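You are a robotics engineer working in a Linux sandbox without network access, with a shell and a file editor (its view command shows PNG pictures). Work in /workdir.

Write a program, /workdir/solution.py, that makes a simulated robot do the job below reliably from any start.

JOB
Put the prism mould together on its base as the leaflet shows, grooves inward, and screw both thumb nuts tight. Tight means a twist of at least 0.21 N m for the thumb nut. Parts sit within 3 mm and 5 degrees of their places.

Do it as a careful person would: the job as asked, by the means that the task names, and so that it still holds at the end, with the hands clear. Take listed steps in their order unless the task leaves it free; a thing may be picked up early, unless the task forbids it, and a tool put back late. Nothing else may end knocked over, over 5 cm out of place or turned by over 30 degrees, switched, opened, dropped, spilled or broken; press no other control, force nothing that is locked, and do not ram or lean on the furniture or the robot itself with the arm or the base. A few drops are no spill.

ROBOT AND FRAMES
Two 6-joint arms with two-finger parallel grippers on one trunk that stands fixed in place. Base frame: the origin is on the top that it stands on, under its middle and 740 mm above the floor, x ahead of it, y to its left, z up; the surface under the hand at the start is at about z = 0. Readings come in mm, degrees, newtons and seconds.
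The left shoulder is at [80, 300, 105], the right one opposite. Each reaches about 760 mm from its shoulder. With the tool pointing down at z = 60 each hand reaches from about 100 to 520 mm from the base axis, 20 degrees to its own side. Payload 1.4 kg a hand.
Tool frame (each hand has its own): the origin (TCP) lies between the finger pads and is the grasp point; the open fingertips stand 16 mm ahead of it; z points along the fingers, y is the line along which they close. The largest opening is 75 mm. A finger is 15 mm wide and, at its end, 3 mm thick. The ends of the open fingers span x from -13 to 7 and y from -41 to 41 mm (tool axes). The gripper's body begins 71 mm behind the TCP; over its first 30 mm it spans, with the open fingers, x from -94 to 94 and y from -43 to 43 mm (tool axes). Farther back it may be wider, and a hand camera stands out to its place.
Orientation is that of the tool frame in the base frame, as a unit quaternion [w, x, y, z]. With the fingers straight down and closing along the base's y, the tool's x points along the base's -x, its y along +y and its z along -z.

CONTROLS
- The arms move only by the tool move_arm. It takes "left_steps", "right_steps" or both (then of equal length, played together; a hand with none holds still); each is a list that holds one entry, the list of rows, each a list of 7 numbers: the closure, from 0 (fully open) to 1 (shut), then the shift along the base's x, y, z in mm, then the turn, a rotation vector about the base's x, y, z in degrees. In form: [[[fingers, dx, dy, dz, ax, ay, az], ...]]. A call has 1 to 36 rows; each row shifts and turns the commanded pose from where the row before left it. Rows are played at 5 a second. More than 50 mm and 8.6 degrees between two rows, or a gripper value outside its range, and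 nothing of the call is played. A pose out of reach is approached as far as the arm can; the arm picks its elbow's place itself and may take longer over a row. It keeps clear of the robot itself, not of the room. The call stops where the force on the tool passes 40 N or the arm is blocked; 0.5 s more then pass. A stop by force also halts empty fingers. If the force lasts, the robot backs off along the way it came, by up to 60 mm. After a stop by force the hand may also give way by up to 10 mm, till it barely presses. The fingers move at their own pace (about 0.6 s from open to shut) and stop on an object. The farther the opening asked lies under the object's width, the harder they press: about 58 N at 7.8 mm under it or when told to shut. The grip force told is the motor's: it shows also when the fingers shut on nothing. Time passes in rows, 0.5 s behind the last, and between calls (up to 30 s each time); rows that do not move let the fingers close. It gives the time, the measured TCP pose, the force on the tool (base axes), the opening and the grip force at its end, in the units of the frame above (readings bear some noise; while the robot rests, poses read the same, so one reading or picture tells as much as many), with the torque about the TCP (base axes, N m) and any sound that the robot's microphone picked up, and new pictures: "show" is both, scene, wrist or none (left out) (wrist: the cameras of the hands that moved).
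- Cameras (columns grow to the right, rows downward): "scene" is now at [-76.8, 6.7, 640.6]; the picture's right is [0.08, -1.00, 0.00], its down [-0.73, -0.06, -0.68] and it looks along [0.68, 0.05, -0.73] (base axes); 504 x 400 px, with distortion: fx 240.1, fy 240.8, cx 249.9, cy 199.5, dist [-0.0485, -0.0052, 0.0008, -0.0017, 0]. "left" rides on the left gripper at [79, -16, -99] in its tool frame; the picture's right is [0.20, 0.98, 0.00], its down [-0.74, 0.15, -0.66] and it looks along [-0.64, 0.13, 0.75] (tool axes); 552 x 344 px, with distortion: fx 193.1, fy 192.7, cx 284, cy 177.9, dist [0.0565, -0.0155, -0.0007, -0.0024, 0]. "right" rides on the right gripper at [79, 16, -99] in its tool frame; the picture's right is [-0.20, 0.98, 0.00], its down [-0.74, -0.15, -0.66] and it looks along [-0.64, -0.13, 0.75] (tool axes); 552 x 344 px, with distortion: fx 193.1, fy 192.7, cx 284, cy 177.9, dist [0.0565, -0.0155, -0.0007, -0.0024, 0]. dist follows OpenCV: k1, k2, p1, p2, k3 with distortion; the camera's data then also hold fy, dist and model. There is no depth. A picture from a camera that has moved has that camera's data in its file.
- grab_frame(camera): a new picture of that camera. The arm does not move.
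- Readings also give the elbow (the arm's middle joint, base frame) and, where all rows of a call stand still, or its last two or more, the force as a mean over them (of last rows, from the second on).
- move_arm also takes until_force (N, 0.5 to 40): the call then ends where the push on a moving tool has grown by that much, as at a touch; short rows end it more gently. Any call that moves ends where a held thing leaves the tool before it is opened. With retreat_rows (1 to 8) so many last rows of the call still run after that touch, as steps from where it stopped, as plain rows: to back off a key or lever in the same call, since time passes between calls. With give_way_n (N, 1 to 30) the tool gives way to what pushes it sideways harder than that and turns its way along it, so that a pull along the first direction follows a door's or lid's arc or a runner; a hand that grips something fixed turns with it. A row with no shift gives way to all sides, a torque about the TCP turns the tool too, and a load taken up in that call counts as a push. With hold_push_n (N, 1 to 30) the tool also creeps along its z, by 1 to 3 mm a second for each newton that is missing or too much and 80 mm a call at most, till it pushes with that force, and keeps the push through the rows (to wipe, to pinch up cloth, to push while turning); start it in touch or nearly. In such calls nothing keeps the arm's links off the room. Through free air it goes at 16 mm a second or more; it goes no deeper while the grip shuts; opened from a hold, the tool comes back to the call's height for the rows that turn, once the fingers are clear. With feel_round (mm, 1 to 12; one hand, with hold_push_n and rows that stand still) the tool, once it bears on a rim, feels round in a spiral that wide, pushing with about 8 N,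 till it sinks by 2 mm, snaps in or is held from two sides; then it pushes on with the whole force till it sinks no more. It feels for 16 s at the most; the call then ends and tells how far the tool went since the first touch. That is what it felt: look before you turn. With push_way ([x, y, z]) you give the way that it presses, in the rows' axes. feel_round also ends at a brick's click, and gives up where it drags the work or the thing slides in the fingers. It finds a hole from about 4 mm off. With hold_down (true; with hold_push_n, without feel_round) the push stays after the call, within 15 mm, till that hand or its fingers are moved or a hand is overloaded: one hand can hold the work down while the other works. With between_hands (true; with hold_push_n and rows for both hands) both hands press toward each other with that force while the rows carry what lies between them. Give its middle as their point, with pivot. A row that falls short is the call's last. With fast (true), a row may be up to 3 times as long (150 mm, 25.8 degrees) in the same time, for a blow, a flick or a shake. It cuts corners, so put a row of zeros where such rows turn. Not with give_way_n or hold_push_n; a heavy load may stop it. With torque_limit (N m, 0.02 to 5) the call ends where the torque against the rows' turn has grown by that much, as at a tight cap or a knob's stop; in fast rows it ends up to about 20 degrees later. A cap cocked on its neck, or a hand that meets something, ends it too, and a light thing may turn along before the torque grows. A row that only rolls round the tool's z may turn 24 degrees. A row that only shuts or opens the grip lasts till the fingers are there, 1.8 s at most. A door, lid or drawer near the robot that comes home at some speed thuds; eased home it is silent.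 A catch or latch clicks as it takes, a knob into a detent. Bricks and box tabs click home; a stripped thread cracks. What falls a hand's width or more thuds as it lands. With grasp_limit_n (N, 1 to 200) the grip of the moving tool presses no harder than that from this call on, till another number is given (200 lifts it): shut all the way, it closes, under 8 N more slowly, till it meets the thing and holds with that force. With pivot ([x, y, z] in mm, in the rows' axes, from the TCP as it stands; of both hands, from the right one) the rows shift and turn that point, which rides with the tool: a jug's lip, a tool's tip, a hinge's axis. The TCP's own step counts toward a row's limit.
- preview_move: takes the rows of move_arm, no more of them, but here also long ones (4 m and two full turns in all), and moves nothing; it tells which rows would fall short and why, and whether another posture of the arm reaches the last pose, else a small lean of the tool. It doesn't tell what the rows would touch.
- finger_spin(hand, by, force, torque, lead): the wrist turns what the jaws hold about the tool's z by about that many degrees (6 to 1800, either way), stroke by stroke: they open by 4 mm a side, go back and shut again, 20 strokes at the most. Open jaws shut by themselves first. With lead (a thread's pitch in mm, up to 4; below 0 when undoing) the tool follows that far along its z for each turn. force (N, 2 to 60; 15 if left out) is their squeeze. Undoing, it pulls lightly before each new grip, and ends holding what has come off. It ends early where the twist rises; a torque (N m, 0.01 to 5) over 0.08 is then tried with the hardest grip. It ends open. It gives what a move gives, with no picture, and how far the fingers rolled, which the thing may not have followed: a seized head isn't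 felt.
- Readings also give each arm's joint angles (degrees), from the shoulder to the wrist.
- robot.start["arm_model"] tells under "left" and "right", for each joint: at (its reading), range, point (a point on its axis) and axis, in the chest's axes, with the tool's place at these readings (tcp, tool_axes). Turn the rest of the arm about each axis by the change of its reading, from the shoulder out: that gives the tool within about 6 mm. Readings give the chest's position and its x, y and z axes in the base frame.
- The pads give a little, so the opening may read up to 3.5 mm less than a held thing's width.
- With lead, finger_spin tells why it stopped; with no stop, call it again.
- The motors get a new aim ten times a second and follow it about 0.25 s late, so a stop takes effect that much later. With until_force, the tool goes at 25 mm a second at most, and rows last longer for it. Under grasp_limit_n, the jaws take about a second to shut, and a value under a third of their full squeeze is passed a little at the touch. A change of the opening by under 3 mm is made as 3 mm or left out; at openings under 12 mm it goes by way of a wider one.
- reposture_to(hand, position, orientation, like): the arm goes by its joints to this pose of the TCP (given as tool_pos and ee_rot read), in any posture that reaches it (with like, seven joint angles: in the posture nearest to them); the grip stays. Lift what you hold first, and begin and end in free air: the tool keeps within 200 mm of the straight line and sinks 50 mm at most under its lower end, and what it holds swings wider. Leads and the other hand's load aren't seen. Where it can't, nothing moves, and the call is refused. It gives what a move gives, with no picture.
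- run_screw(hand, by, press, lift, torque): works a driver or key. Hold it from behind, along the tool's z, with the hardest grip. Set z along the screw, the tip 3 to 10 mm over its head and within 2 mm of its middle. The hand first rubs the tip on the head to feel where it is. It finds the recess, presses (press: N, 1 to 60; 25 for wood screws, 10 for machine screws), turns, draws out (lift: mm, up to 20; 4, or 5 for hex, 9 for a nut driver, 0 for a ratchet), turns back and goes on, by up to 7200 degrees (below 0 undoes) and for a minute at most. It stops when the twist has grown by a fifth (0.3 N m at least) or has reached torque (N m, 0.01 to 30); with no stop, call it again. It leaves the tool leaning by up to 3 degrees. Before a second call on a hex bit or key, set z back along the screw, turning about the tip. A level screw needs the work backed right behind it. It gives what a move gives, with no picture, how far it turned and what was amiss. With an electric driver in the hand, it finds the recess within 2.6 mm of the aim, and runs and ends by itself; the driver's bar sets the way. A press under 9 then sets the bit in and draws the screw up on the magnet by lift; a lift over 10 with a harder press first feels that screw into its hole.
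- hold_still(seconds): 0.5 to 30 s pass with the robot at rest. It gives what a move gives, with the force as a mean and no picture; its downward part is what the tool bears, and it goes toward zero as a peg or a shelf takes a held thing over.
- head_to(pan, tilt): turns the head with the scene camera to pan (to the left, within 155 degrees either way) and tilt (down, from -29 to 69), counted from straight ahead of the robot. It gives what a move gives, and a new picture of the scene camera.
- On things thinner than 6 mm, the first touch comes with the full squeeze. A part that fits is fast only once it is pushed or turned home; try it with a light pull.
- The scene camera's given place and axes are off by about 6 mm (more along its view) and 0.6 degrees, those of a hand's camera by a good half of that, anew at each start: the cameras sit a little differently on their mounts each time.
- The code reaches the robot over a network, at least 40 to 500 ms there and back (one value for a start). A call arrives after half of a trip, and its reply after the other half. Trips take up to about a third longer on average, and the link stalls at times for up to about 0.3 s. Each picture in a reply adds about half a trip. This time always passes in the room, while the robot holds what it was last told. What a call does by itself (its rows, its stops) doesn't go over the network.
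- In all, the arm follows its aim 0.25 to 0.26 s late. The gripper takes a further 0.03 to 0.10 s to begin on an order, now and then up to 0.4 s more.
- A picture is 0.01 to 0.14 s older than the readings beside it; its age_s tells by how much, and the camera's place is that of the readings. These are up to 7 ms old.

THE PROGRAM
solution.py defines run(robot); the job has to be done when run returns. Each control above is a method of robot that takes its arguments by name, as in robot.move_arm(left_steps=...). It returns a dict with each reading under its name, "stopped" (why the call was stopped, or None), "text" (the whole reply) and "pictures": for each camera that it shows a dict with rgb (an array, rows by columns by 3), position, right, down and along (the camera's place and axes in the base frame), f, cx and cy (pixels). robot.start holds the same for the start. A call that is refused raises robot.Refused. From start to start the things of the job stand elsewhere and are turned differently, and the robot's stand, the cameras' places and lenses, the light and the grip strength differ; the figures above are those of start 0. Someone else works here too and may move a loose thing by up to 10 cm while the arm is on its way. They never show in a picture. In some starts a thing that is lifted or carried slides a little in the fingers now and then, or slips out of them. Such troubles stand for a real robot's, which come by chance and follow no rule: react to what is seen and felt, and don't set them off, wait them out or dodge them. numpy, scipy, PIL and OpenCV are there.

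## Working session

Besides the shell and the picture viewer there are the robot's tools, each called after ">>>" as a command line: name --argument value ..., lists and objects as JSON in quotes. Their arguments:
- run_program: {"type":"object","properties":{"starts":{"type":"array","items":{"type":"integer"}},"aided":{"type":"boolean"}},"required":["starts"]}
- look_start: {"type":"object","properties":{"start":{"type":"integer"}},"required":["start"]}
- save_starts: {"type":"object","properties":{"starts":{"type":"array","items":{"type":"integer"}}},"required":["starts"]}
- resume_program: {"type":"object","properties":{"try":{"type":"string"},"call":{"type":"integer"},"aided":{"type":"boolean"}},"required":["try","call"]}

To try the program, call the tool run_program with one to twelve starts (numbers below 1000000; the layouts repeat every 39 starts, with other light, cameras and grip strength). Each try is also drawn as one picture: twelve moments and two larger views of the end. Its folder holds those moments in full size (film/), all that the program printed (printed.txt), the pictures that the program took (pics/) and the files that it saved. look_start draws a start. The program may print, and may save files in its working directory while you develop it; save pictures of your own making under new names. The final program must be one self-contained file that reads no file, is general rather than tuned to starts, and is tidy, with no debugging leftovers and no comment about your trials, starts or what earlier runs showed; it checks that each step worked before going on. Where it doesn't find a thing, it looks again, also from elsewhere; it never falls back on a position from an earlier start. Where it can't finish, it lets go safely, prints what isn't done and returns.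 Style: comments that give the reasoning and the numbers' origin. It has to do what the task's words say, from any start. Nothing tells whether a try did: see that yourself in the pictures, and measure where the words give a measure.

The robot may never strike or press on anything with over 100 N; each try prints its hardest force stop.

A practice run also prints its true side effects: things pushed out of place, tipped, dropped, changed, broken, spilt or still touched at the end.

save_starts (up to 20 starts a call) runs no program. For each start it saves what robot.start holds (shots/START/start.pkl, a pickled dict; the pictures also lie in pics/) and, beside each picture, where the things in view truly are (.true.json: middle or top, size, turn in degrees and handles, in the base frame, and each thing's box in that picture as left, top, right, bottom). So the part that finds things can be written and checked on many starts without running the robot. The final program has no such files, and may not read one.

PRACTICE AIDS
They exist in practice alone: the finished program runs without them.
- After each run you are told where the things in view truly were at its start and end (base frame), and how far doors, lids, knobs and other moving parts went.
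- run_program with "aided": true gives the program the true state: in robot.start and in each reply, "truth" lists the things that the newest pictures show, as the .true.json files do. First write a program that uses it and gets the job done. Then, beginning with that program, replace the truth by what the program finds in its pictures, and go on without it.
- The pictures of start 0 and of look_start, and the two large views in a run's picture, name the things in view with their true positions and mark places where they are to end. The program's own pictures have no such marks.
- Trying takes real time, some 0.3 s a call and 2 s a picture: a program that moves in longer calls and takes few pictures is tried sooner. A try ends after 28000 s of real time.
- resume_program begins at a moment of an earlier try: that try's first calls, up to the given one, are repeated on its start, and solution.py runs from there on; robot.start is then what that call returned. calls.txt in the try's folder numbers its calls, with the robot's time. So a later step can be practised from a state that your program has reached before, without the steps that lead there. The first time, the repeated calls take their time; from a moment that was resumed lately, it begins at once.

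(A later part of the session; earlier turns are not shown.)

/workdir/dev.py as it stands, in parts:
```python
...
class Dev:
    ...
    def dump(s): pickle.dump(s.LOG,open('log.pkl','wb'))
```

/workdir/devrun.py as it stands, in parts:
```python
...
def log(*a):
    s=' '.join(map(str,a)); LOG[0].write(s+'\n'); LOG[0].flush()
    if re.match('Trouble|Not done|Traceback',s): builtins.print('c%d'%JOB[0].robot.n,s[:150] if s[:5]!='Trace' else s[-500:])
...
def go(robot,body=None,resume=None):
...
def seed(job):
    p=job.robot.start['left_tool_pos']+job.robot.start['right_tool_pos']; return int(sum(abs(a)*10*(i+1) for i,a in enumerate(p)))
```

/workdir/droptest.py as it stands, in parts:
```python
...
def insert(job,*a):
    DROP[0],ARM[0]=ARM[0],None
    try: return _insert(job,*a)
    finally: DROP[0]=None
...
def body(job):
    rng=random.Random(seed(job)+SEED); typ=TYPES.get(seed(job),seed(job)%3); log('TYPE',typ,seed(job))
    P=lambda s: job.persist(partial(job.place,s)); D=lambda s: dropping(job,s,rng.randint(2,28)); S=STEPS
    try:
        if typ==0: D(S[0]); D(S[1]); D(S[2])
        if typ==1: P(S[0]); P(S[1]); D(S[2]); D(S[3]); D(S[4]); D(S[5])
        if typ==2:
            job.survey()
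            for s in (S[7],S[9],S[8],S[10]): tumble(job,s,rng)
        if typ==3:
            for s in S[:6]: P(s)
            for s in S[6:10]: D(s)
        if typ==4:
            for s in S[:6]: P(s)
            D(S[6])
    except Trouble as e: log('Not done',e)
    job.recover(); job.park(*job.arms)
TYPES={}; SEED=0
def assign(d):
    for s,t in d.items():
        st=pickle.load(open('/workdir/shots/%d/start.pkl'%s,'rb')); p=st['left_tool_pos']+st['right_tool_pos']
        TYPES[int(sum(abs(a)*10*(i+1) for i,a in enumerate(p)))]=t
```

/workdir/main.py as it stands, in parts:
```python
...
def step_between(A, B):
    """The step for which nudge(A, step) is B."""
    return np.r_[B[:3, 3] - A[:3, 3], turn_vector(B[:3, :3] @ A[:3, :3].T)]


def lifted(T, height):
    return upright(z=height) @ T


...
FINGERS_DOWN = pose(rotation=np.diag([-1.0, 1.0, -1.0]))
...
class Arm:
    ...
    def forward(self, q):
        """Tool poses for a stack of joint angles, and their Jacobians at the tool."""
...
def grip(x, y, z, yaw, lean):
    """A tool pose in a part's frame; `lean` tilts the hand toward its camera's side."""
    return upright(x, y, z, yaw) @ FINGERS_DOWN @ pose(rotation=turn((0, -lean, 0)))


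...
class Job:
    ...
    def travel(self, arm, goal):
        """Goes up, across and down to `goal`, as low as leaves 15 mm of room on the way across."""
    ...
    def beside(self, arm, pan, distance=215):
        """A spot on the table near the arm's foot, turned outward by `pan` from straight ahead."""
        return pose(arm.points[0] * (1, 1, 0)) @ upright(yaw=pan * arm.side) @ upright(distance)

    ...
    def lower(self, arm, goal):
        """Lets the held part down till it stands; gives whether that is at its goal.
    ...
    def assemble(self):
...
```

```bash
cd /workdir; sleep 120; cat /tmp/bash_jobs.1000/c9975346ae40/stdout; cat v/o1; ps aux | grep t50 | head
```

```text
027_start29 1:w9 2:w7 3:w4 4:w12 5:w1 6:w8 7:w6 8:w89! 9:- 10:w159! 11:f10 12:f8 13:f7 14:f10 15:f6 16:f13
027_start25 1:s8 2:s8 3:w9 4:f9 5:f9 6:f6 7:f8 8:p6 9:w7 10:f8 11:f6 12:f7 13:f8 14:f7 15:f8 16:f8 17:f7
027_start33 1:h6 2:c5 3:c5! 4:c5! 5:c5! 6:c5! 7:c23! 8:- 9:f7 10:f19! 11:f4
027_start31 1:w5 2:w5 3:f6 4:f6 5:- 6:f21! 7:- 8:w36! 9:- 10:w200! 11:- 12:f200! 13:- 14:w7 15:f145! 16:w32! 17:w36! 18:f118! 19:f109! 20:- 21:- 22:- 23:f111! 24:w12 25:f186! 26:f216! 27:w97! 28:f107! 29:- 30:w16! 31:w20!
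027_start32 1:f10 2:f8 3:f15! 4:f9 5:w7 6:w7
027_start20 1:- 2:- 3:w6 4:p6 5:w5 6:w5 7:w5
027_start31 1:w5 2:w5 3:f6 4:f6 5:- 6:f21! 7:- 8:w36! 9:- 10:w200! 11:- 12:f200! 13:- 14:w7 15:f145! 16:w32! 17:w36! 18:f118! 19:f109! 20:- 21:- 22:- 23:f111! 24:w12 25:f186! 26:f216! 27:w97! 28:f107! 29:- 30:w16! 31:w20!
027_start32 1:f10 2:f8 3:f15! 4:f9 5:w7 6:w7
027_start20 1:- 2:- 3:w6 4:p6 5:w5 6:w5 7:w5
agent    11991  0.0  0.0   4320  2624 ?        S    19:19   0:00 grep t50
```

```bash
cd /workdir; python - <<'E'
s=open('droptest.py').read()
s=s.replace("typ=TYPES.get(seed(job),seed(job)%3); log('TYPE',typ,seed(job))","typ=TYPES.get(seed(job),9); log('TYPE',typ,seed(job))\n    if typ==9: return job.assemble()")
open('droptest.py','w').write(s)
E
timeout 550 python mock.py 19 2>&1 | tail -5; grep -c . /tmp/m/dev.txt; grep -n "Trouble\|Traceback\|Error\|Not done" /tmp/m/dev.txt | head; tail -2 /tmp/m/dev.txt
cat > solution.py <<'E'
import sys; sys.path.insert(0,'/workdir')
import devrun, droptest
droptest.assign({27:0,29:1,31:1,34:3,36:3})
def run(robot): devrun.go(robot,droptest.body)
E
```

```text
763
   TEXT 468 move_arm ['']
real s 12.78096079826355 cpu 17.134651771
```

>>> run_program --starts '[27,29,31,34,36,58,59,60,61,62,63]' --aided true

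```text
start 27: the program ran to its end; ended at 299 s after 98 calls; force stops 0; side effects: none; picture: runs/028_start27/film.png
truly, at the start (base frame, mm): prism mould base middle [344.0, 29.0, 51.0], turned -94.0 degrees; mould wall middle [290.0, 326.0, 24.0], turned -90.0 degrees; mould wall middle [340.0, 334.0, 24.0], turned -90.0 degrees; mould wall middle [390.0, 326.0, 24.0], turned -90.0 degrees; mould wall middle [440.0, 334.0, 24.0], turned -90.0 degrees; grooved end plate middle [240.0, 330.0, 24.0], turned 0.0 degrees; grooved end plate middle [238.0, -280.0, 24.0], turned 0.0 degrees; filling hopper middle [398.0, -280.0, 18.0], turned -90.0 degrees; spacer collar middle [283.0, -180.0, 16.0], turned -90.0 degrees; spacer collar middle [283.0, -245.0, 16.0], turned -90.0 degrees; thumb nut middle [283.0, -315.0, 12.0], turned -90.0 degrees; thumb nut middle [283.0, -380.0, 12.0], turned -90.0 degrees; wall tray middle [345.0, 330.0, 6.0], turned -90.0 degrees; hopper tray middle [345.0, -280.0, 6.0], turned -90.0 degrees; prism mould leaflet middle [601.0, 21.0, 133.0], turned -89.0 degrees
truly, at the end (base frame, mm): prism mould base middle [344.0, 29.0, 51.0], turned -94.0 degrees; mould wall middle [290.0, 326.0, 24.0], turned -90.0 degrees; mould wall middle [340.0, 334.0, 24.0], turned -90.0 degrees; mould wall middle [390.0, 326.0, 24.0], turned -90.0 degrees; mould wall middle [440.0, 334.0, 24.0], turned -90.0 degrees; grooved end plate middle [326.0, 193.0, 13.0], turned 90.0 degrees; grooved end plate middle [238.0, -280.0, 24.0], turned 0.0 degrees; filling hopper middle [398.0, -280.0, 18.0], turned -90.0 degrees; spacer collar middle [283.0, -180.0, 16.0], turned -90.0 degrees; spacer collar middle [283.0, -245.0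, 16.0], turned -90.0 degrees; thumb nut middle [283.0, -315.0, 12.0], turned -90.0 degrees; thumb nut middle [283.0, -380.0, 12.0], turned -90.0 degrees; wall tray middle [345.0, 330.0, 6.0], turned -90.0 degrees; hopper tray middle [345.0, -280.0, 6.0], turned -90.0 degrees; chest of test sheets this monday drawer middle [375.0, -766.0, 24.0], slid to 0.0 (shut 0.0, open 260.0); delivery note middle [440.0, -765.0, 122.0], its own corners [[327.0, -704.0, 122.0], [345.0, -851.0, 122.0], [553.0, -826.0, 122.0], [535.0, -679.0, 122.0]], 100% lying open
truly, parts that move: chest of test sheets this monday drawer slides from 0 (shut) to 260 (open) mm: 0 at the start, 0 to 0 on the way, 0 at the end
c24 Trouble: the held thing left the tool (forced)
c57 Trouble: no hand can take the plate
c71 Trouble: the base is not where it was expected
c76 Trouble: the base is not where it was expected
c81 Trouble: the base is not where it was expected
c86 Trouble: the base is not where it was expected
c91 Trouble: the base is not where it was expected
c96 Trouble: the base is not where it was expected
c96 Not done eight attempts have failed

start 29: the program ran to its end; ended at 1497 s after 534 calls; force stops 1, the hardest at 48 N; side effects: none; picture: runs/028_start29/film.png
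truly, at the start (base frame, mm): prism mould base middle [327.0, 52.0, 51.0], turned -94.0 degrees; mould wall middle [290.0, 326.0, 24.0], turned -90.0 degrees; mould wall middle [340.0, 334.0, 24.0], turned -90.0 degrees; mould wall middle [390.0, 326.0, 24.0], turned -90.0 degrees; mould wall middle [440.0, 334.0, 24.0], turned -90.0 degrees; grooved end plate middle [240.0, 330.0, 24.0], turned 0.0 degrees; grooved end plate middle [238.0, -280.0, 24.0], turned 0.0 degrees; filling hopper middle [398.0, -280.0, 18.0], turned -90.0 degrees; spacer collar middle [283.0, -180.0, 16.0], turned -90.0 degrees; spacer collar middle [283.0, -245.0, 16.0], turned -90.0 degrees; thumb nut middle [283.0, -315.0, 12.0], turned -90.0 degrees; thumb nut middle [283.0, -380.0, 12.0], turned -90.0 degrees; wall tray middle [345.0, 330.0, 6.0], turned -90.0 degrees; hopper tray middle [345.0, -280.0, 6.0], turned -90.0 degrees; prism mould leaflet middle [602.0, 51.0, 133.0], turned -91.0 degrees
truly, at the end (base frame, mm): prism mould base middle [328.0, 52.0, 51.0], turned -94.0 degrees; mould wall middle [345.0, 194.0, 13.0], turned 180.0 degrees; mould wall middle [352.0, 51.0, 30.0], turned 86.0 degrees; mould wall middle [402.0, 48.0, 30.0], turned 86.0 degrees; mould wall middle [302.0, 55.0, 30.0], turned 86.0 degrees; grooved end plate middle [333.0, 138.0, 30.0], turned 86.0 degrees; grooved end plate middle [322.0, -34.0, 30.0], turned -94.0 degrees; filling hopper middle [398.0, -280.0, 18.0], turned -90.0 degrees; spacer collar middle [283.0, -180.0, 16.0], turned -90.0 degrees; spacer collar middle [283.0, -245.0, 16.0], turned -90.0 degrees; thumb nut middle [283.0, -315.0, 12.0], turned -90.0 degrees; thumb nut middle [283.0, -380.0, 12.0], turned -90.0 degrees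; wall tray middle [345.0, 335.0, 6.0], turned -90.0 degrees; hopper tray middle [345.0, -280.0, 6.0], turned -90.0 degrees; chest of test sheets this monday drawer middle [375.0, -766.0, 24.0], slid to 0.0 (shut 0.0, open 260.0); delivery note middle [440.0, -765.0, 122.0], its own corners [[327.0, -704.0, 122.0], [345.0, -851.0, 122.0], [553.0, -826.0, 122.0], [535.0, -679.0, 122.0]], 100% lying open
truly, parts that move: chest of test sheets this monday drawer slides from 0 (shut) to 260 (open) mm: 0 at the start, 0 to 0 on the way, 0 at the end
c99 Trouble: the held thing left the tool (forced)
done ('wall', 75.0) c83-143
c155 Trouble: the held thing left the tool (forced)
c179 Trouble: the wall is not where it was expected
c181 Trouble: stopped in row 8 (left hand): the force on the tool passed its limit at 48 N (the readings are from after the stop); the commanded pose is no
done ('wall', 25.0) c143-230
c244 Trouble: the held thing left the tool (forced)
c272 Trouble: the hand does not get round the fallen wall
c300 Trouble: the hand does not get round the fallen wall
done ('wall', -25.0) c230-347
c357 Trouble: the hand does not get round the fallen wall
c382 Trouble: the hand does not get round the fallen wall
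c407 Trouble: the hand does not get round the fallen wall
c432 Trouble: the hand does not get round the fallen wall
c457 Trouble: the hand does not get round the fallen wall
c482 Trouble: the hand does not get round the fallen wall
c507 Trouble: the hand does not get round the fallen wall
c532 Trouble: the hand does not get round the fallen wall
c532 Not done eight attempts have failed

start 31: the program ran to its end; ended at 1020 s after 391 calls; force stops 0; side effects: none; picture: runs/028_start31/film.png
truly, at the start (base frame, mm): prism mould base middle [319.0, 51.0, 51.0], turned -93.0 degrees; mould wall middle [290.0, 326.0, 24.0], turned -90.0 degrees; mould wall middle [340.0, 334.0, 24.0], turned -90.0 degrees; mould wall middle [390.0, 326.0, 24.0], turned -90.0 degrees; mould wall middle [440.0, 334.0, 24.0], turned -90.0 degrees; grooved end plate middle [240.0, 330.0, 24.0], turned 0.0 degrees; grooved end plate middle [238.0, -280.0, 24.0], turned 0.0 degrees; filling hopper middle [398.0, -280.0, 18.0], turned -90.0 degrees; spacer collar middle [283.0, -180.0, 16.0], turned -90.0 degrees; spacer collar middle [283.0, -245.0, 16.0], turned -90.0 degrees; thumb nut middle [283.0, -315.0, 12.0], turned -90.0 degrees; thumb nut middle [283.0, -380.0, 12.0], turned -90.0 degrees; wall tray middle [345.0, 330.0, 6.0], turned -90.0 degrees; hopper tray middle [345.0, -280.0, 6.0], turned -90.0 degrees; prism mould leaflet middle [599.0, 9.0, 133.0], turned -90.0 degrees
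truly, at the end (base frame, mm): prism mould base middle [319.0, 51.0, 51.0], turned -93.0 degrees; mould wall middle [345.0, 51.0, 30.0], turned 87.0 degrees; mould wall middle [294.0, 53.0, 30.0], turned 87.0 degrees; mould wall middle [395.0, 47.0, 30.0], turned 87.0 degrees; mould wall middle [245.0, 55.0, 30.0], turned 87.0 degrees; grooved end plate middle [324.0, 138.0, 30.0], turned 87.0 degrees; grooved end plate middle [315.0, -34.0, 30.0], turned -93.0 degrees; filling hopper middle [398.0, -280.0, 18.0], turned -90.0 degrees; spacer collar middle [283.0, -180.0, 16.0], turned -90.0 degrees; spacer collar middle [283.0, -245.0, 16.0], turned -90.0 degrees; thumb nut middle [283.0, -315.0, 12.0], turned -90.0 degrees; thumb nut middle [283.0, -380.0, 12.0], turned -90.0 degrees; wall tray middle [346.0, 331.0, 6.0], turned -90.0 degrees; hopper tray middle [345.0, -280.0, 6.0], turned -90.0 degrees; chest of test sheets this monday drawer middle [375.0, -766.0, 24.0], slid to 0.0 (shut 0.0, open 260.0); delivery note middle [440.0, -765.0, 122.0], its own corners [[327.0, -704.0, 122.0], [345.0, -851.0, 122.0], [553.0, -826.0, 122.0], [535.0, -679.0, 122.0]], 100% lying open
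truly, parts that move: chest of test sheets this monday drawer slides from 0 (shut) to 260 (open) mm: 0 at the start, 0 to 0 on the way, 0 at the end
c53 Trouble: stopped in row 7 (right hand): the held thing left the tool; the commanded pose is now the measured one
c122 Trouble: the held thing left the tool (forced)
done ('wall', 75.0) c109-176
c188 Trouble: the held thing left the tool (forced)
done ('wall', 25.0) c176-231
c244 Trouble: the held thing left the tool (forced)
done ('wall', -25.0) c231-315
c328 Trouble: the held thing left the tool (forced)
done ('wall', -75.0) c315-389

start 34: the program ran to its end; ended at 1379 s after 551 calls; force stops 0; side effects: none; picture: runs/028_start34/film.png
truly, at the start (base frame, mm): prism mould base middle [325.0, 49.0, 51.0], turned -89.0 degrees; mould wall middle [290.0, 326.0, 24.0], turned -90.0 degrees; mould wall middle [340.0, 334.0, 24.0], turned -90.0 degrees; mould wall middle [390.0, 326.0, 24.0], turned -90.0 degrees; mould wall middle [440.0, 334.0, 24.0], turned -90.0 degrees; grooved end plate middle [240.0, 330.0, 24.0], turned 0.0 degrees; grooved end plate middle [238.0, -280.0, 24.0], turned 0.0 degrees; filling hopper middle [398.0, -280.0, 18.0], turned -90.0 degrees; spacer collar middle [288.0, -165.0, 16.0], turned 160.0 degrees; spacer collar middle [283.0, -245.0, 16.0], turned -90.0 degrees; thumb nut middle [283.0, -315.0, 12.0], turned -90.0 degrees; thumb nut middle [283.0, -380.0, 12.0], turned -90.0 degrees; wall tray middle [345.0, 330.0, 6.0], turned -90.0 degrees; hopper tray middle [345.0, -280.0, 6.0], turned -90.0 degrees; prism mould leaflet middle [600.0, 32.0, 133.0], turned -89.0 degrees
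truly, at the end (base frame, mm): prism mould base middle [325.0, 49.0, 51.0], turned -89.0 degrees; mould wall middle [350.0, 50.0, 30.0], turned 91.0 degrees; mould wall middle [299.0, 49.0, 30.0], turned 91.0 degrees; mould wall middle [399.0, 51.0, 30.0], turned 91.0 degrees; mould wall middle [250.0, 48.0, 30.0], turned 91.0 degrees; grooved end plate middle [323.0, 135.0, 30.0], turned 91.0 degrees; grooved end plate middle [327.0, -37.0, 30.0], turned -89.0 degrees; filling hopper middle [325.0, 50.0, 64.0], turned -89.0 degrees; spacer collar middle [255.0, 197.0, 10.0], turned -103.0 degrees; spacer collar middle [327.0, -69.0, 70.0], turned 50.0 degrees; thumb nut middle [283.0, -315.0, 12.0], turned -90.0 degrees; thumb nut middle [283.0, -380.0, 12.0], turned -90.0 degrees; wall tray middle [345.0, 330.0, 6.0], turned -90.0 degrees; hopper tray middle [345.0, -280.0, 6.0], turned -90.0 degrees; chest of test sheets this monday drawer middle [375.0, -766.0, 24.0], slid to 0.0 (shut 0.0, open 260.0); delivery note middle [440.0, -765.0, 122.0], its own corners [[327.0, -704.0, 122.0], [345.0, -851.0, 122.0], [553.0, -826.0, 122.0], [535.0, -679.0, 122.0]], 100% lying open
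truly, parts that move: chest of test sheets this monday drawer slides from 0 (shut) to 260 (open) mm: 0 at the start, 0 to 0 on the way, 0 at the end
c224 Trouble: the held thing left the tool (forced)
done ('hopper', 0) c211-269
c285 Trouble: the held thing left the tool (forced)
done ('collar', -1) c269-335
c379 Trouble: the held thing left the tool (forced)
c403 Trouble: a pose is out of reach
c428 Trouble: the hand does not get round the fallen collar
c449 Trouble: a pose is out of reach
c474 Trouble: the hand does not get round the fallen collar
c499 Trouble: the hand does not get round the fallen collar
c524 Trouble: the hand does not get round the fallen collar
c549 Trouble: the hand does not get round the fallen collar
c549 Not done eight attempts have failed

start 36: the program ran to its end; ended at 1144 s after 512 calls; force stops 0; side effects: none; picture: runs/028_start36/film.png
truly, at the start (base frame, mm): prism mould base middle [346.0, 41.0, 51.0], turned -93.0 degrees; mould wall middle [290.0, 326.0, 24.0], turned -90.0 degrees; mould wall middle [340.0, 334.0, 24.0], turned -90.0 degrees; mould wall middle [390.0, 326.0, 24.0], turned -90.0 degrees; mould wall middle [440.0, 334.0, 24.0], turned -90.0 degrees; grooved end plate middle [240.0, 330.0, 24.0], turned 0.0 degrees; grooved end plate middle [238.0, -280.0, 24.0], turned 0.0 degrees; filling hopper middle [398.0, -280.0, 18.0], turned -90.0 degrees; spacer collar middle [283.0, -180.0, 16.0], turned -90.0 degrees; spacer collar middle [283.0, -245.0, 16.0], turned -90.0 degrees; thumb nut middle [283.0, -315.0, 12.0], turned -90.0 degrees; thumb nut middle [283.0, -380.0, 12.0], turned -90.0 degrees; wall tray middle [345.0, 330.0, 6.0], turned -90.0 degrees; hopper tray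 middle [345.0, -280.0, 6.0], turned -90.0 degrees; prism mould leaflet middle [605.0, 40.0, 133.0], turned -90.0 degrees
truly, at the end (base frame, mm): prism mould base middle [346.0, 41.0, 51.0], turned -93.0 degrees; mould wall middle [321.0, 42.0, 30.0], turned 87.0 degrees; mould wall middle [371.0, 40.0, 30.0], turned 87.0 degrees; mould wall middle [421.0, 38.0, 30.0], turned 87.0 degrees; mould wall middle [271.0, 45.0, 30.0], turned 87.0 degrees; grooved end plate middle [351.0, 127.0, 30.0], turned 87.0 degrees; grooved end plate middle [342.0, -45.0, 30.0], turned -93.0 degrees; filling hopper middle [347.0, 41.0, 64.0], turned -93.0 degrees; spacer collar middle [352.0, 159.0, 70.0], turned -164.0 degrees; spacer collar middle [340.0, -77.0, 70.0], turned -164.0 degrees; thumb nut middle [298.0, -339.0, 17.0], turned -163.0 degrees; thumb nut middle [341.0, -77.0, 98.0], turned 115.0 degrees; wall tray middle [345.0, 330.0, 6.0], turned -90.0 degrees; hopper tray middle [345.0, -280.0, 6.0], turned -90.0 degrees; chest of test sheets this monday drawer middle [375.0, -766.0, 24.0], slid to 0.0 (shut 0.0, open 260.0); delivery note middle [440.0, -765.0, 122.0], its own corners [[327.0, -704.0, 122.0], [345.0, -851.0, 122.0], [553.0, -826.0, 122.0], [535.0, -679.0, 122.0]], 100% lying open
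truly, parts that move: chest of test sheets this monday drawer slides from 0 (shut) to 260 (open) mm: 0 at the start, 0 to 0 on the way, 0 at the end; chest of test sheets this tuesday drawer slides from 0 (shut) to 260 (open) mm: 0 at the start, 0 to 0 on the way, 0 at the end
c250 Trouble: the held thing left the tool (forced)
done ('hopper', 0) c235-295
c307 Trouble: the held thing left the tool (forced)
done ('collar', -1) c295-349
c390 Trouble: the held thing left the tool (forced)
done ('collar', 1) c349-448
c464 Trouble: the held thing left the tool (forced)
done ('nut', -1) c448-510

start 58: the program ran to its end; ended at 1288 s after 551 calls; force stops 0; side effects: none; picture: runs/028_start58/film.png
truly, at the start (base frame, mm): prism mould base middle [324.0, 52.0, 51.0], turned -90.0 degrees; mould wall middle [290.0, 326.0, 24.0], turned -90.0 degrees; mould wall middle [340.0, 334.0, 24.0], turned -90.0 degrees; mould wall middle [390.0, 326.0, 24.0], turned -90.0 degrees; mould wall middle [448.0, 301.0, 24.0], turned -86.0 degrees; grooved end plate middle [240.0, 330.0, 24.0], turned 0.0 degrees; grooved end plate middle [238.0, -280.0, 24.0], turned 0.0 degrees; filling hopper middle [398.0, -280.0, 18.0], turned -90.0 degrees; spacer collar middle [283.0, -180.0, 16.0], turned -90.0 degrees; spacer collar middle [283.0, -245.0, 16.0], turned -90.0 degrees; thumb nut middle [283.0, -380.0, 12.0], turned -90.0 degrees; wall tray middle [345.0, 330.0, 6.0], turned -90.0 degrees; hopper tray middle [345.0, -280.0, 6.0], turned -90.0 degrees; prism mould leaflet middle [603.0, 81.0, 133.0], turned -91.0 degrees
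truly, at the end (base frame, mm): prism mould base middle [324.0, 52.0, 51.0], turned -90.0 degrees; mould wall middle [299.0, 52.0, 30.0], turned 90.0 degrees; mould wall middle [249.0, 52.0, 30.0], turned 89.0 degrees; mould wall middle [349.0, 52.0, 30.0], turned 89.0 degrees; mould wall middle [399.0, 52.0, 30.0], turned -90.0 degrees; grooved end plate middle [324.0, 138.0, 30.0], turned 90.0 degrees; grooved end plate middle [323.0, -34.0, 30.0], turned -90.0 degrees; filling hopper middle [325.0, 52.0, 64.0], turned -90.0 degrees; spacer collar middle [323.0, -67.0, 70.0], turned -66.0 degrees; spacer collar middle [325.0, 170.0, 70.0], turned -62.0 degrees; thumb nut middle [167.0, -347.0, 8.0], turned 5.0 degrees; thumb nut middle [323.0, -66.0, 91.0], turned -134.0 degrees; wall tray middle [345.0, 330.0, 6.0], turned -90.0 degrees; hopper tray middle [345.0, -280.0, 6.0], turned -90.0 degrees; delivery note middle [440.0, -765.0, 122.0], its own corners [[327.0, -704.0, 122.0], [345.0, -851.0, 122.0], [553.0, -826.0, 122.0], [535.0, -679.0, 122.0]], 100% lying open; chest of test sheets this tuesday drawer middle [375.0, -766.0, -101.0], slid to 0.0 (shut 0.0, open 260.0)
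truly, parts that move: chest of test sheets this monday drawer slides from 0 (shut) to 260 (open) mm: 0 at the start, 0 to 0 on the way, 0 at the end; chest of test sheets this tuesday drawer slides from 0 (shut) to 260 (open) mm: 0 at the start, 0 to 0 on the way, 0 at the end; platform scale tare button slides from 0 (shut) to 2 (open) mm: -0 at the start, -0 to -0 on the way, -0 at the end
c450 Trouble: stopped in row 36 (right hand): the arm was blocked; the commanded pose is now the measured one
c463 Trouble: a pose is out of reach
c476 Trouble: a pose is out of reach
c493 Trouble: a pose is out of reach
c506 Trouble: stopped in row 9 (right hand): the arm was blocked; the commanded pose is now the measured one
c519 Trouble: a pose is out of reach
c532 Trouble: a pose is out of reach
c549 Trouble: a pose is out of reach
c549 Not done: put the nut at 1 in its place; screw the nut at 1 down; tighten both nuts

start 59: the program ran to its end; ended at 1734 s after 750 calls; force stops 0; side effects: none; picture: runs/028_start59/film.png
truly, at the start (base frame, mm): prism mould base middle [363.0, 43.0, 51.0], turned -93.0 degrees; mould wall middle [290.0, 326.0, 24.0], turned -90.0 degrees; mould wall middle [340.0, 334.0, 24.0], turned -90.0 degrees; mould wall middle [390.0, 326.0, 24.0], turned -90.0 degrees; mould wall middle [440.0, 334.0, 24.0], turned -90.0 degrees; grooved end plate middle [240.0, 330.0, 24.0], turned 0.0 degrees; grooved end plate middle [238.0, -280.0, 24.0], turned 0.0 degrees; filling hopper middle [398.0, -280.0, 18.0], turned -90.0 degrees; spacer collar middle [283.0, -180.0, 16.0], turned -90.0 degrees; spacer collar middle [283.0, -245.0, 16.0], turned -90.0 degrees; thumb nut middle [283.0, -315.0, 12.0], turned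 -90.0 degrees; thumb nut middle [283.0, -380.0, 12.0], turned -90.0 degrees; wall tray middle [345.0, 330.0, 6.0], turned -90.0 degrees; hopper tray middle [345.0, -280.0, 6.0], turned -90.0 degrees; prism mould leaflet middle [602.0, 28.0, 133.0], turned -91.0 degrees
truly, at the end (base frame, mm): prism mould base middle [363.0, 43.0, 51.0], turned -93.0 degrees; mould wall middle [337.0, 45.0, 30.0], turned 86.0 degrees; mould wall middle [288.0, 47.0, 30.0], turned 86.0 degrees; mould wall middle [438.0, 39.0, 30.0], turned 86.0 degrees; mould wall middle [387.0, 42.0, 30.0], turned 86.0 degrees; grooved end plate middle [368.0, 129.0, 30.0], turned 86.0 degrees; grooved end plate middle [357.0, -42.0, 30.0], turned -93.0 degrees; filling hopper middle [363.0, 44.0, 64.0], turned -94.0 degrees; spacer collar middle [355.0, -74.0, 70.0], turned -83.0 degrees; spacer collar middle [370.0, 161.0, 70.0], turned -104.0 degrees; thumb nut middle [356.0, -74.0, 90.0], turned 43.0 degrees; thumb nut middle [370.0, 161.0, 90.0], turned -70.0 degrees; wall tray middle [345.0, 330.0, 6.0], turned -90.0 degrees; hopper tray middle [345.0, -280.0, 6.0], turned -90.0 degrees; delivery note middle [440.0, -765.0, 122.0], its own corners [[327.0, -704.0, 122.0], [345.0, -851.0, 122.0], [553.0, -826.0, 122.0], [535.0, -679.0, 122.0]], 100% lying open; chest of test sheets this tuesday drawer middle [375.0, -766.0, -101.0], slid to 0.0 (shut 0.0, open 260.0)
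truly, parts that move: chest of test sheets this monday drawer slides from 0 (shut) to 260 (open) mm: 0 at the start, 0 to 0 on the way, 0 at the end; chest of test sheets this tuesday drawer slides from 0 (shut) to 260 (open) mm: 0 at the start, 0 to 0 on the way, 0 at the end
c360 Trouble: the collar does not go down to its seat

start 60: the program ran to its end; ended at 1602 s after 726 calls; force stops 0; side effects: none; picture: runs/028_start60/film.png
truly, at the start (base frame, mm): prism mould base middle [350.0, 49.0, 51.0], turned -88.0 degrees; mould wall middle [290.0, 326.0, 24.0], turned -90.0 degrees; mould wall middle [340.0, 334.0, 24.0], turned -90.0 degrees; mould wall middle [390.0, 326.0, 24.0], turned -90.0 degrees; mould wall middle [440.0, 334.0, 24.0], turned -90.0 degrees; grooved end plate middle [240.0, 330.0, 24.0], turned 0.0 degrees; grooved end plate middle [238.0, -280.0, 24.0], turned 0.0 degrees; filling hopper middle [398.0, -280.0, 18.0], turned -90.0 degrees; spacer collar middle [295.0, -179.0, 16.0], turned 95.0 degrees; spacer collar middle [283.0, -245.0, 16.0], turned -90.0 degrees; thumb nut middle [283.0, -315.0, 12.0], turned -90.0 degrees; thumb nut middle [283.0, -380.0, 12.0], turned -90.0 degrees; wall tray middle [345.0, 330.0, 6.0], turned -90.0 degrees; hopper tray middle [345.0, -280.0, 6.0], turned -90.0 degrees; prism mould leaflet middle [605.0, 40.0, 133.0], turned -90.0 degrees
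truly, at the end (base frame, mm): prism mould base middle [350.0, 49.0, 51.0], turned -88.0 degrees; mould wall middle [325.0, 48.0, 30.0], turned 92.0 degrees; mould wall middle [374.0, 50.0, 30.0], turned 92.0 degrees; mould wall middle [424.0, 52.0, 30.0], turned 92.0 degrees; mould wall middle [274.0, 47.0, 30.0], turned 92.0 degrees; grooved end plate middle [346.0, 135.0, 30.0], turned 92.0 degrees; grooved end plate middle [353.0, -37.0, 30.0], turned -88.0 degrees; filling hopper middle [350.0, 49.0, 64.0], turned -88.0 degrees; spacer collar middle [353.0, -69.0, 70.0], turned 119.0 degrees; spacer collar middle [345.0, 167.0, 70.0], turned 49.0 degrees; thumb nut middle [354.0, -69.0, 90.0], turned 61.0 degrees; thumb nut middle [346.0, 167.0, 90.0], turned -28.0 degrees; wall tray middle [345.0, 330.0, 6.0], turned -90.0 degrees; hopper tray middle [345.0, -280.0, 6.0], turned -90.0 degrees; chest of test sheets this monday drawer middle [375.0, -766.0, 24.0], slid to 0.0 (shut 0.0, open 260.0); delivery note middle [440.0, -765.0, 122.0], its own corners [[327.0, -704.0, 122.0], [345.0, -851.0, 122.0], [553.0, -826.0, 122.0], [535.0, -679.0, 122.0]], 100% lying open
truly, parts that move: chest of test sheets this monday drawer slides from 0 (shut) to 260 (open) mm: 0 at the start, 0 to 0 on the way, 0 at the end; chest of test sheets this tuesday drawer slides from 0 (shut) to 260 (open) mm: 0 at the start, 0 to 0 on the way, 0 at the end

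start 61: the program ran to its end; ended at 1553 s after 748 calls; force stops 0; side effects: none; picture: runs/028_start61/film.png
truly, at the start (base frame, mm): prism mould base middle [264.0, 89.0, 51.0], turned -97.0 degrees; mould wall middle [240.0, 376.0, 24.0], turned -90.0 degrees; mould wall middle [290.0, 384.0, 24.0], turned -90.0 degrees; mould wall middle [340.0, 376.0, 24.0], turned -90.0 degrees; mould wall middle [390.0, 384.0, 24.0], turned -90.0 degrees; grooved end plate middle [190.0, 380.0, 24.0], turned 0.0 degrees; grooved end plate middle [188.0, -230.0, 24.0], turned 0.0 degrees; filling hopper middle [348.0, -230.0, 18.0], turned -90.0 degrees; spacer collar middle [233.0, -130.0, 16.0], turned -90.0 degrees; spacer collar middle [233.0, -195.0, 16.0], turned -90.0 degrees; thumb nut middle [233.0, -265.0, 12.0], turned -90.0 degrees; thumb nut middle [233.0, -330.0, 12.0], turned -90.0 degrees; hopper tray middle [295.0, -230.0, 6.0], turned -90.0 degrees; wall tray middle [295.0, 380.0, 6.0], turned -90.0 degrees; prism mould leaflet middle [551.0, 128.0, 133.0], turned -90.0 degrees; platform scale tare button middle [790.0, -343.0, -5.0], slid to -0.0 (shut 0.0, open 2.0)
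truly, at the end (base frame, mm): prism mould base middle [264.0, 89.0, 51.0], turned -97.0 degrees; mould wall middle [289.0, 86.0, 30.0], turned 83.0 degrees; mould wall middle [239.0, 93.0, 30.0], turned 83.0 degrees; mould wall middle [339.0, 80.0, 30.0], turned 83.0 degrees; mould wall middle [189.0, 98.0, 30.0], turned 83.0 degrees; grooved end plate middle [274.0, 174.0, 30.0], turned 83.0 degrees; grooved end plate middle [254.0, 4.0, 30.0], turned -97.0 degrees; filling hopper middle [264.0, 88.0, 64.0], turned -97.0 degrees; spacer collar middle [249.0, -28.0, 70.0], turned -58.0 degrees; spacer collar middle [278.0, 206.0, 70.0], turned 44.0 degrees; thumb nut middle [250.0, -28.0, 90.0], turned -147.0 degrees; thumb nut middle [279.0, 206.0, 90.0], turned 18.0 degrees; wall tray middle [295.0, 380.0, 6.0], turned -90.0 degrees; hopper tray middle [295.0, -230.0, 6.0], turned -90.0 degrees; chest of test sheets this monday drawer middle [325.0, -716.0, 24.0], slid to 0.0 (shut 0.0, open 260.0); delivery note middle [390.0, -715.0, 122.0], its own corners [[277.0, -654.0, 122.0], [295.0, -801.0, 122.0], [503.0, -776.0, 122.0], [485.0, -629.0, 122.0]], 100% lying open
truly, parts that move: platform scale tare button slides from 0 (shut) to 2 (open) mm: -0 at the start, -0 to -0 on the way, -0 at the end; chest of test sheets this monday drawer slides from 0 (shut) to 260 (open) mm: 0 at the start, 0 to 0 on the way, 0 at the end; chest of test sheets this tuesday drawer slides from 0 (shut) to 260 (open) mm: 0 at the start, 0 to 0 on the way, 0 at the end
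c58 Trouble: stopped in row 31 (right hand): the held thing left the tool; the commanded pose is now the measured one
c276 Trouble: the collar is not where it was expected

start 62: the program ran to its end; ended at 1694 s after 797 calls; force stops 0; side effects: none; picture: runs/028_start62/film.png
truly, at the start (base frame, mm): prism mould base middle [338.0, 54.0, 51.0], turned -91.0 degrees; mould wall middle [290.0, 326.0, 24.0], turned -90.0 degrees; mould wall middle [340.0, 334.0, 24.0], turned -90.0 degrees; mould wall middle [390.0, 326.0, 24.0], turned -90.0 degrees; mould wall middle [440.0, 334.0, 24.0], turned -90.0 degrees; grooved end plate middle [240.0, 330.0, 24.0], turned 0.0 degrees; grooved end plate middle [238.0, -280.0, 24.0], turned 0.0 degrees; filling hopper middle [398.0, -280.0, 18.0], turned -90.0 degrees; spacer collar middle [289.0, -205.0, 16.0], turned -69.0 degrees; spacer collar middle [283.0, -245.0, 16.0], turned -90.0 degrees; thumb nut middle [283.0, -315.0, 12.0], turned -90.0 degrees; thumb nut middle [283.0, -380.0, 12.0], turned -90.0 degrees; wall tray middle [345.0, 330.0, 6.0], turned -90.0 degrees; hopper tray middle [345.0, -280.0, 6.0], turned -90.0 degrees; prism mould leaflet middle [605.0, 40.0, 133.0], turned -90.0 degrees
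truly, at the end (base frame, mm): prism mould base middle [338.0, 54.0, 51.0], turned -91.0 degrees; mould wall middle [313.0, 55.0, 30.0], turned 89.0 degrees; mould wall middle [363.0, 54.0, 30.0], turned 89.0 degrees; mould wall middle [413.0, 52.0, 30.0], turned 89.0 degrees; mould wall middle [263.0, 56.0, 30.0], turned 89.0 degrees; grooved end plate middle [339.0, 140.0, 30.0], turned 89.0 degrees; grooved end plate middle [337.0, -32.0, 30.0], turned -91.0 degrees; filling hopper middle [339.0, 54.0, 64.0], turned -91.0 degrees; spacer collar middle [336.0, -64.0, 70.0], turned 41.0 degrees; spacer collar middle [339.0, 172.0, 70.0], turned 38.0 degrees; thumb nut middle [337.0, -64.0, 90.0], turned -149.0 degrees; thumb nut middle [340.0, 172.0, 90.0], turned 23.0 degrees; wall tray middle [345.0, 330.0, 6.0], turned -90.0 degrees; hopper tray middle [345.0, -280.0, 6.0], turned -90.0 degrees; delivery note middle [440.0, -765.0, 122.0], its own corners [[327.0, -704.0, 122.0], [345.0, -851.0, 122.0], [553.0, -826.0, 122.0], [535.0, -679.0, 122.0]], 100% lying open; chest of test sheets this tuesday drawer middle [375.0, -766.0, -101.0], slid to 0.0 (shut 0.0, open 260.0)
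truly, parts that move: chest of test sheets this monday drawer slides from 0 (shut) to 260 (open) mm: 0 at the start, 0 to 0 on the way, 0 at the end; chest of test sheets this tuesday drawer slides from 0 (shut) to 260 (open) mm: 0 at the start, 0 to 0 on the way, 0 at the end
c218 Trouble: stopped in row 6 (right hand): the held thing left the tool; the commanded pose is now the measured one
c441 Trouble: stopped in row 5 (left hand): the held thing left the tool; the commanded pose is now the measured one
c670 Trouble: the fingers closed to 7 mm on the nut

start 63: the program ran to its end; ended at 1467 s after 653 calls; force stops 0; side effects: none; picture: runs/028_start63/film.png
truly, at the start (base frame, mm): prism mould base middle [272.0, 82.0, 51.0], turned -86.0 degrees; mould wall middle [240.0, 376.0, 24.0], turned -90.0 degrees; mould wall middle [290.0, 384.0, 24.0], turned -90.0 degrees; mould wall middle [340.0, 376.0, 24.0], turned -90.0 degrees; mould wall middle [390.0, 384.0, 24.0], turned -90.0 degrees; grooved end plate middle [190.0, 380.0, 24.0], turned 0.0 degrees; grooved end plate middle [188.0, -230.0, 24.0], turned 0.0 degrees; filling hopper middle [348.0, -230.0, 18.0], turned -90.0 degrees; spacer collar middle [233.0, -159.0, 16.0], turned -173.0 degrees; spacer collar middle [233.0, -195.0, 16.0], turned -90.0 degrees; thumb nut middle [233.0, -265.0, 12.0], turned -90.0 degrees; thumb nut middle [233.0, -330.0, 12.0], turned -90.0 degrees; hopper tray middle [295.0, -230.0, 6.0], turned -90.0 degrees; wall tray middle [295.0, 380.0, 6.0], turned -90.0 degrees; prism mould leaflet middle [550.0, 65.0, 133.0], turned -90.0 degrees; platform scale tare button middle [790.0, -343.0, -5.0], slid to -0.0 (shut 0.0, open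 2.0)
truly, at the end (base frame, mm): prism mould base middle [272.0, 81.0, 51.0], turned -86.0 degrees; mould wall middle [297.0, 84.0, 30.0], turned 94.0 degrees; mould wall middle [247.0, 80.0, 30.0], turned 94.0 degrees; mould wall middle [347.0, 87.0, 30.0], turned 94.0 degrees; mould wall middle [197.0, 77.0, 30.0], turned 94.0 degrees; grooved end plate middle [266.0, 167.0, 30.0], turned 94.0 degrees; grooved end plate middle [277.0, -4.0, 30.0], turned -86.0 degrees; filling hopper middle [272.0, 82.0, 64.0], turned -87.0 degrees; spacer collar middle [279.0, -37.0, 70.0], turned 178.0 degrees; spacer collar middle [264.0, 199.0, 70.0], turned -49.0 degrees; thumb nut middle [280.0, -36.0, 90.0], turned -179.0 degrees; thumb nut middle [265.0, 199.0, 90.0], turned 19.0 degrees; wall tray middle [295.0, 380.0, 6.0], turned -90.0 degrees; hopper tray middle [295.0, -230.0, 6.0], turned -90.0 degrees; chest of test sheets this monday drawer middle [325.0, -716.0, 24.0], slid to 0.0 (shut 0.0, open 260.0); delivery note middle [390.0, -715.0, 122.0], its own corners [[277.0, -654.0, 122.0], [295.0, -801.0, 122.0], [503.0, -776.0, 122.0], [485.0, -629.0, 122.0]], 100% lying open
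truly, parts that move: platform scale tare button slides from 0 (shut) to 2 (open) mm: -0 at the start, -0 to -0 on the way, -0 at the end; chest of test sheets this monday drawer slides from 0 (shut) to 260 (open) mm: 0 at the start, 0 to 0 on the way, 0 at the end; chest of test sheets this tuesday drawer slides from 0 (shut) to 260 (open) mm: 0 at the start, 0 to 0 on the way, 0 at the end
```

```bash
cd /workdir; f=runs/028_start58/dev.txt; grep -n "found nut" $f | head -3; n=$(grep -n "STEP ('nut', 1" $f | head -1 | cut -d: -f1); tail -n +$n $f | grep "STEP\|choose\|TEXT\|STOP\|Trouble\|found nut\|hunt" | cut -c1-230 | head -48
```

```text
13:found nut [ 170.96 -352.11   -0.02] 0.2 tilt [0. 0.]
14:found nut [ 286.86 -385.39    3.99] -0.0 tilt [0. 0.]
433:found nut [ 171.53 -351.01   -0.02] 0.2 tilt [0. 0.]
STEP ('nut', 1)
choose left nut 0 1093.0076468313678 0.8739814538589998
choose right nut 0 0.01997069234312446 1093.033889264337
choose left nut 4 483.9905191550399 3.9293755145792786
choose right nut 0 0.01997069234312446 0.034173937860297224
   TEXT 449 move_arm ['stopped in row 36 (right hand): the arm was blocked; the commanded pose is now the measured one']
STOP right stopped in row 36 (right hand): the arm was blocked; the commanded pose is now the measured one [0.44, 1.03, -0.07] [-22.2, -20.3, 0.0, 131.2, 74.9, 89.1, 2.9]
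Trouble: stopped in row 36 (right hand): the arm was blocked; the commanded pose is now the measured one
found nut [ 171.53 -351.01   -0.02] 0.2 tilt [0. 0.]
hunt nut 24.2 None
STEP ('nut', 1)
choose left nut 0 1093.020773910202 0.8292031077441169
choose right nut 0 0.006664936451932437 1093.0353494959986
choose left nut 4 467.18260820454555 3.9464672348459575
choose right nut 1 0.014043568057892895 0.045053498622204396
   TEXT 462 move_arm ["right hand out of reach, approached as far as the arm can: row 10 (row 10: the arm would meet the robot's body; short by 17.0 mm and 0.0 degrees)"]
STOP right None [0.01, 0.02, -0.07] [-24.8, -47.6, 0.0, 131.3, 74.5, 86.2, -1.5]
Trouble: a pose is out of reach
found nut [ 171.28 -351.37   -0.02] 0.2 tilt [0. 0.]
hunt nut 24.3 None
STEP ('nut', 1)
choose left nut 0 1093.0193439019822 0.8127231883397792
choose right nut 0 0.009325961308433545 1093.035930765718
choose left nut 4 468.955589531441 3.968511571696671
choose right nut 2 0.03837585705121778 0.04559396421548552
   TEXT 475 move_arm ["right hand out of reach, approached as far as the arm can: row 9 (row 9: the arm would meet the robot's body; short by 3.0 mm and 4.0 degrees)"]
STOP right None [0.05, 0.08, -0.02] [-27.7, -52.5, 0.0, 131.7, 72.8, 84.6, -1.6]
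Trouble: a pose is out of reach
found nut [ 171.07 -351.5    -0.02] 0.2 tilt [0. 0.]
hunt nut 24.6 None
STEP ('nut', 1)
choose left nut 0 1093.021083994118 0.800146800003698
choose right nut 0 0.0069749967635001076 1093.0357403437858
choose left nut 4 466.72845176407213 3.9758256258693763
choose right nut 3 0.014199462458790797 0.2552753632101017
   TEXT 492 move_arm ["right hand out of reach, approached as far as the arm can: row 3 (row 3: the arm would meet the robot's body; short by 7.0 mm and 1.0 degrees)"]
STOP right None [1.15, 2.24, 0.03] [-21.7, -1.4, 0.0, 130.6, 73.1, 89.8, 1.1]
Trouble: a pose is out of reach
found nut [ 170.84 -351.74   -0.02] 0.2 tilt [0. 0.]
hunt nut 24.1 None
STEP ('nut', 1)
choose left nut 0 1093.0192097467475 0.8036720680934573
choose right nut 0 0.007827008284799254 1093.0353469465938
choose left nut 4 469.1627149872654 4.006612363325521
choose right nut 0 0.00782700828479982 0.03381587275190931
   TEXT 505 move_arm ["right hand out of reach, approached as far as the arm can: row 8 (row 8: the arm would meet the robot's body; short by 9.0 mm and 0.0 degrees)", 'stopped in row 9 (right hand): the arm was blocked; the comma
STOP right stopped in row 9 (right hand): the arm was blocked; the commanded pose is now the measured one [0.46, 1.14, -0.01] [-22.1, -21.3, 0.0, 130.3, 77.0, 89.2, 0.5]
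Trouble: stopped in row 9 (right hand): the arm was blocked; the commanded pose is now the measured one
```

```bash
cd /workdir; cat > e5.py <<'E'
from devrun import *
import builtins
def body(job):
    r=job.robot._r; arm=job.right; out=[]
    job.travel(arm, lifted(job.beside(arm,20,240),150)@FINGERS_DOWN)
    T0=arm.forward(arm.aim)[0][0]; first=True
    for lean in (0,20,40,-20):
      for yaw in (0,45,90,-90,110):
        for z in (20,50,80,110,140,180):
            lo,hi=70,240; why=''
            while hi-lo>6:
                m=(lo+hi)/2; T=lifted(job.beside(arm,20,m),z)@grip(0,0,0,yaw,lean)
                t=r.preview_move(right_steps=[[[0,*step_between(T0,T).tolist()]]])['text']
                if first: builtins.print(t[:600]); first=False
                if 'short' in t and 'no row' not in t.lower(): lo=m; why=t
                else: hi=m
            out.append((lean,yaw,z,hi,why))
            pickle.dump(out,open('map.pkl','wb'))
E
cat > solution.py <<'E'
import sys; sys.path.insert(0,'/workdir')
import devrun, e5
def run(robot): devrun.go(robot,e5.body)
E
grep -rh "preview" runs/0*/printed.txt | head -3; grep -ln "preview_move" *.py | head
```

```text
e5.py
exp.py
probe.py
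```

>>> run_program --starts '[19]' --aided true

```text
start 19: the program ran to its end; ended at 73 s after 601 calls; force stops 0; side effects: none; picture: runs/029_start19/film.png
truly, at the start (base frame, mm): prism mould base middle [324.0, 52.0, 51.0], turned -90.0 degrees; mould wall middle [290.0, 326.0, 24.0], turned -90.0 degrees; mould wall middle [340.0, 334.0, 24.0], turned -90.0 degrees; mould wall middle [390.0, 326.0, 24.0], turned -90.0 degrees; mould wall middle [448.0, 301.0, 24.0], turned -86.0 degrees; grooved end plate middle [240.0, 330.0, 24.0], turned 0.0 degrees; grooved end plate middle [238.0, -280.0, 24.0], turned 0.0 degrees; filling hopper middle [398.0, -280.0, 18.0], turned -90.0 degrees; spacer collar middle [283.0, -180.0, 16.0], turned -90.0 degrees; spacer collar middle [283.0, -245.0, 16.0], turned -90.0 degrees; thumb nut middle [283.0, -380.0, 12.0], turned -90.0 degrees; wall tray middle [345.0, 330.0, 6.0], turned -90.0 degrees; hopper tray middle [345.0, -280.0, 6.0], turned -90.0 degrees; prism mould leaflet middle [603.0, 81.0, 133.0], turned -91.0 degrees
truly, at the end (base frame, mm): prism mould base middle [324.0, 52.0, 51.0], turned -90.0 degrees; mould wall middle [290.0, 326.0, 24.0], turned -90.0 degrees; mould wall middle [340.0, 334.0, 24.0], turned -90.0 degrees; mould wall middle [390.0, 326.0, 24.0], turned -90.0 degrees; mould wall middle [448.0, 301.0, 24.0], turned -86.0 degrees; grooved end plate middle [240.0, 330.0, 24.0], turned 0.0 degrees; grooved end plate middle [238.0, -280.0, 24.0], turned 0.0 degrees; filling hopper middle [398.0, -280.0, 18.0], turned -90.0 degrees; spacer collar middle [283.0, -180.0, 16.0], turned -90.0 degrees; spacer collar middle [283.0, -245.0, 16.0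], turned -90.0 degrees; thumb nut middle [167.0, -347.0, 8.0], turned 5.0 degrees; thumb nut middle [283.0, -380.0, 12.0], turned -90.0 degrees; wall tray middle [345.0, 330.0, 6.0], turned -90.0 degrees; hopper tray middle [345.0, -280.0, 6.0], turned -90.0 degrees; prism mould leaflet middle [603.0, 81.0, 133.0], turned -91.0 degrees; chest of test sheets this monday drawer middle [375.0, -766.0, 24.0], slid to 0.0 (shut 0.0, open 260.0)
truly, parts that move: chest of test sheets this monday drawer slides from 0 (shut) to 260 (open) mm: 0 at the start, 0 to 0 on the way, 0 at the end
right hand would fall short: row 1 (row 1: the arm would meet the robot's body; short by 11.0 mm and 0.0 degrees; no clear posture reaches the last pose from here; it does with the tool turned by [-14.0, 5.0, 0.0] degrees about the base axes)
```

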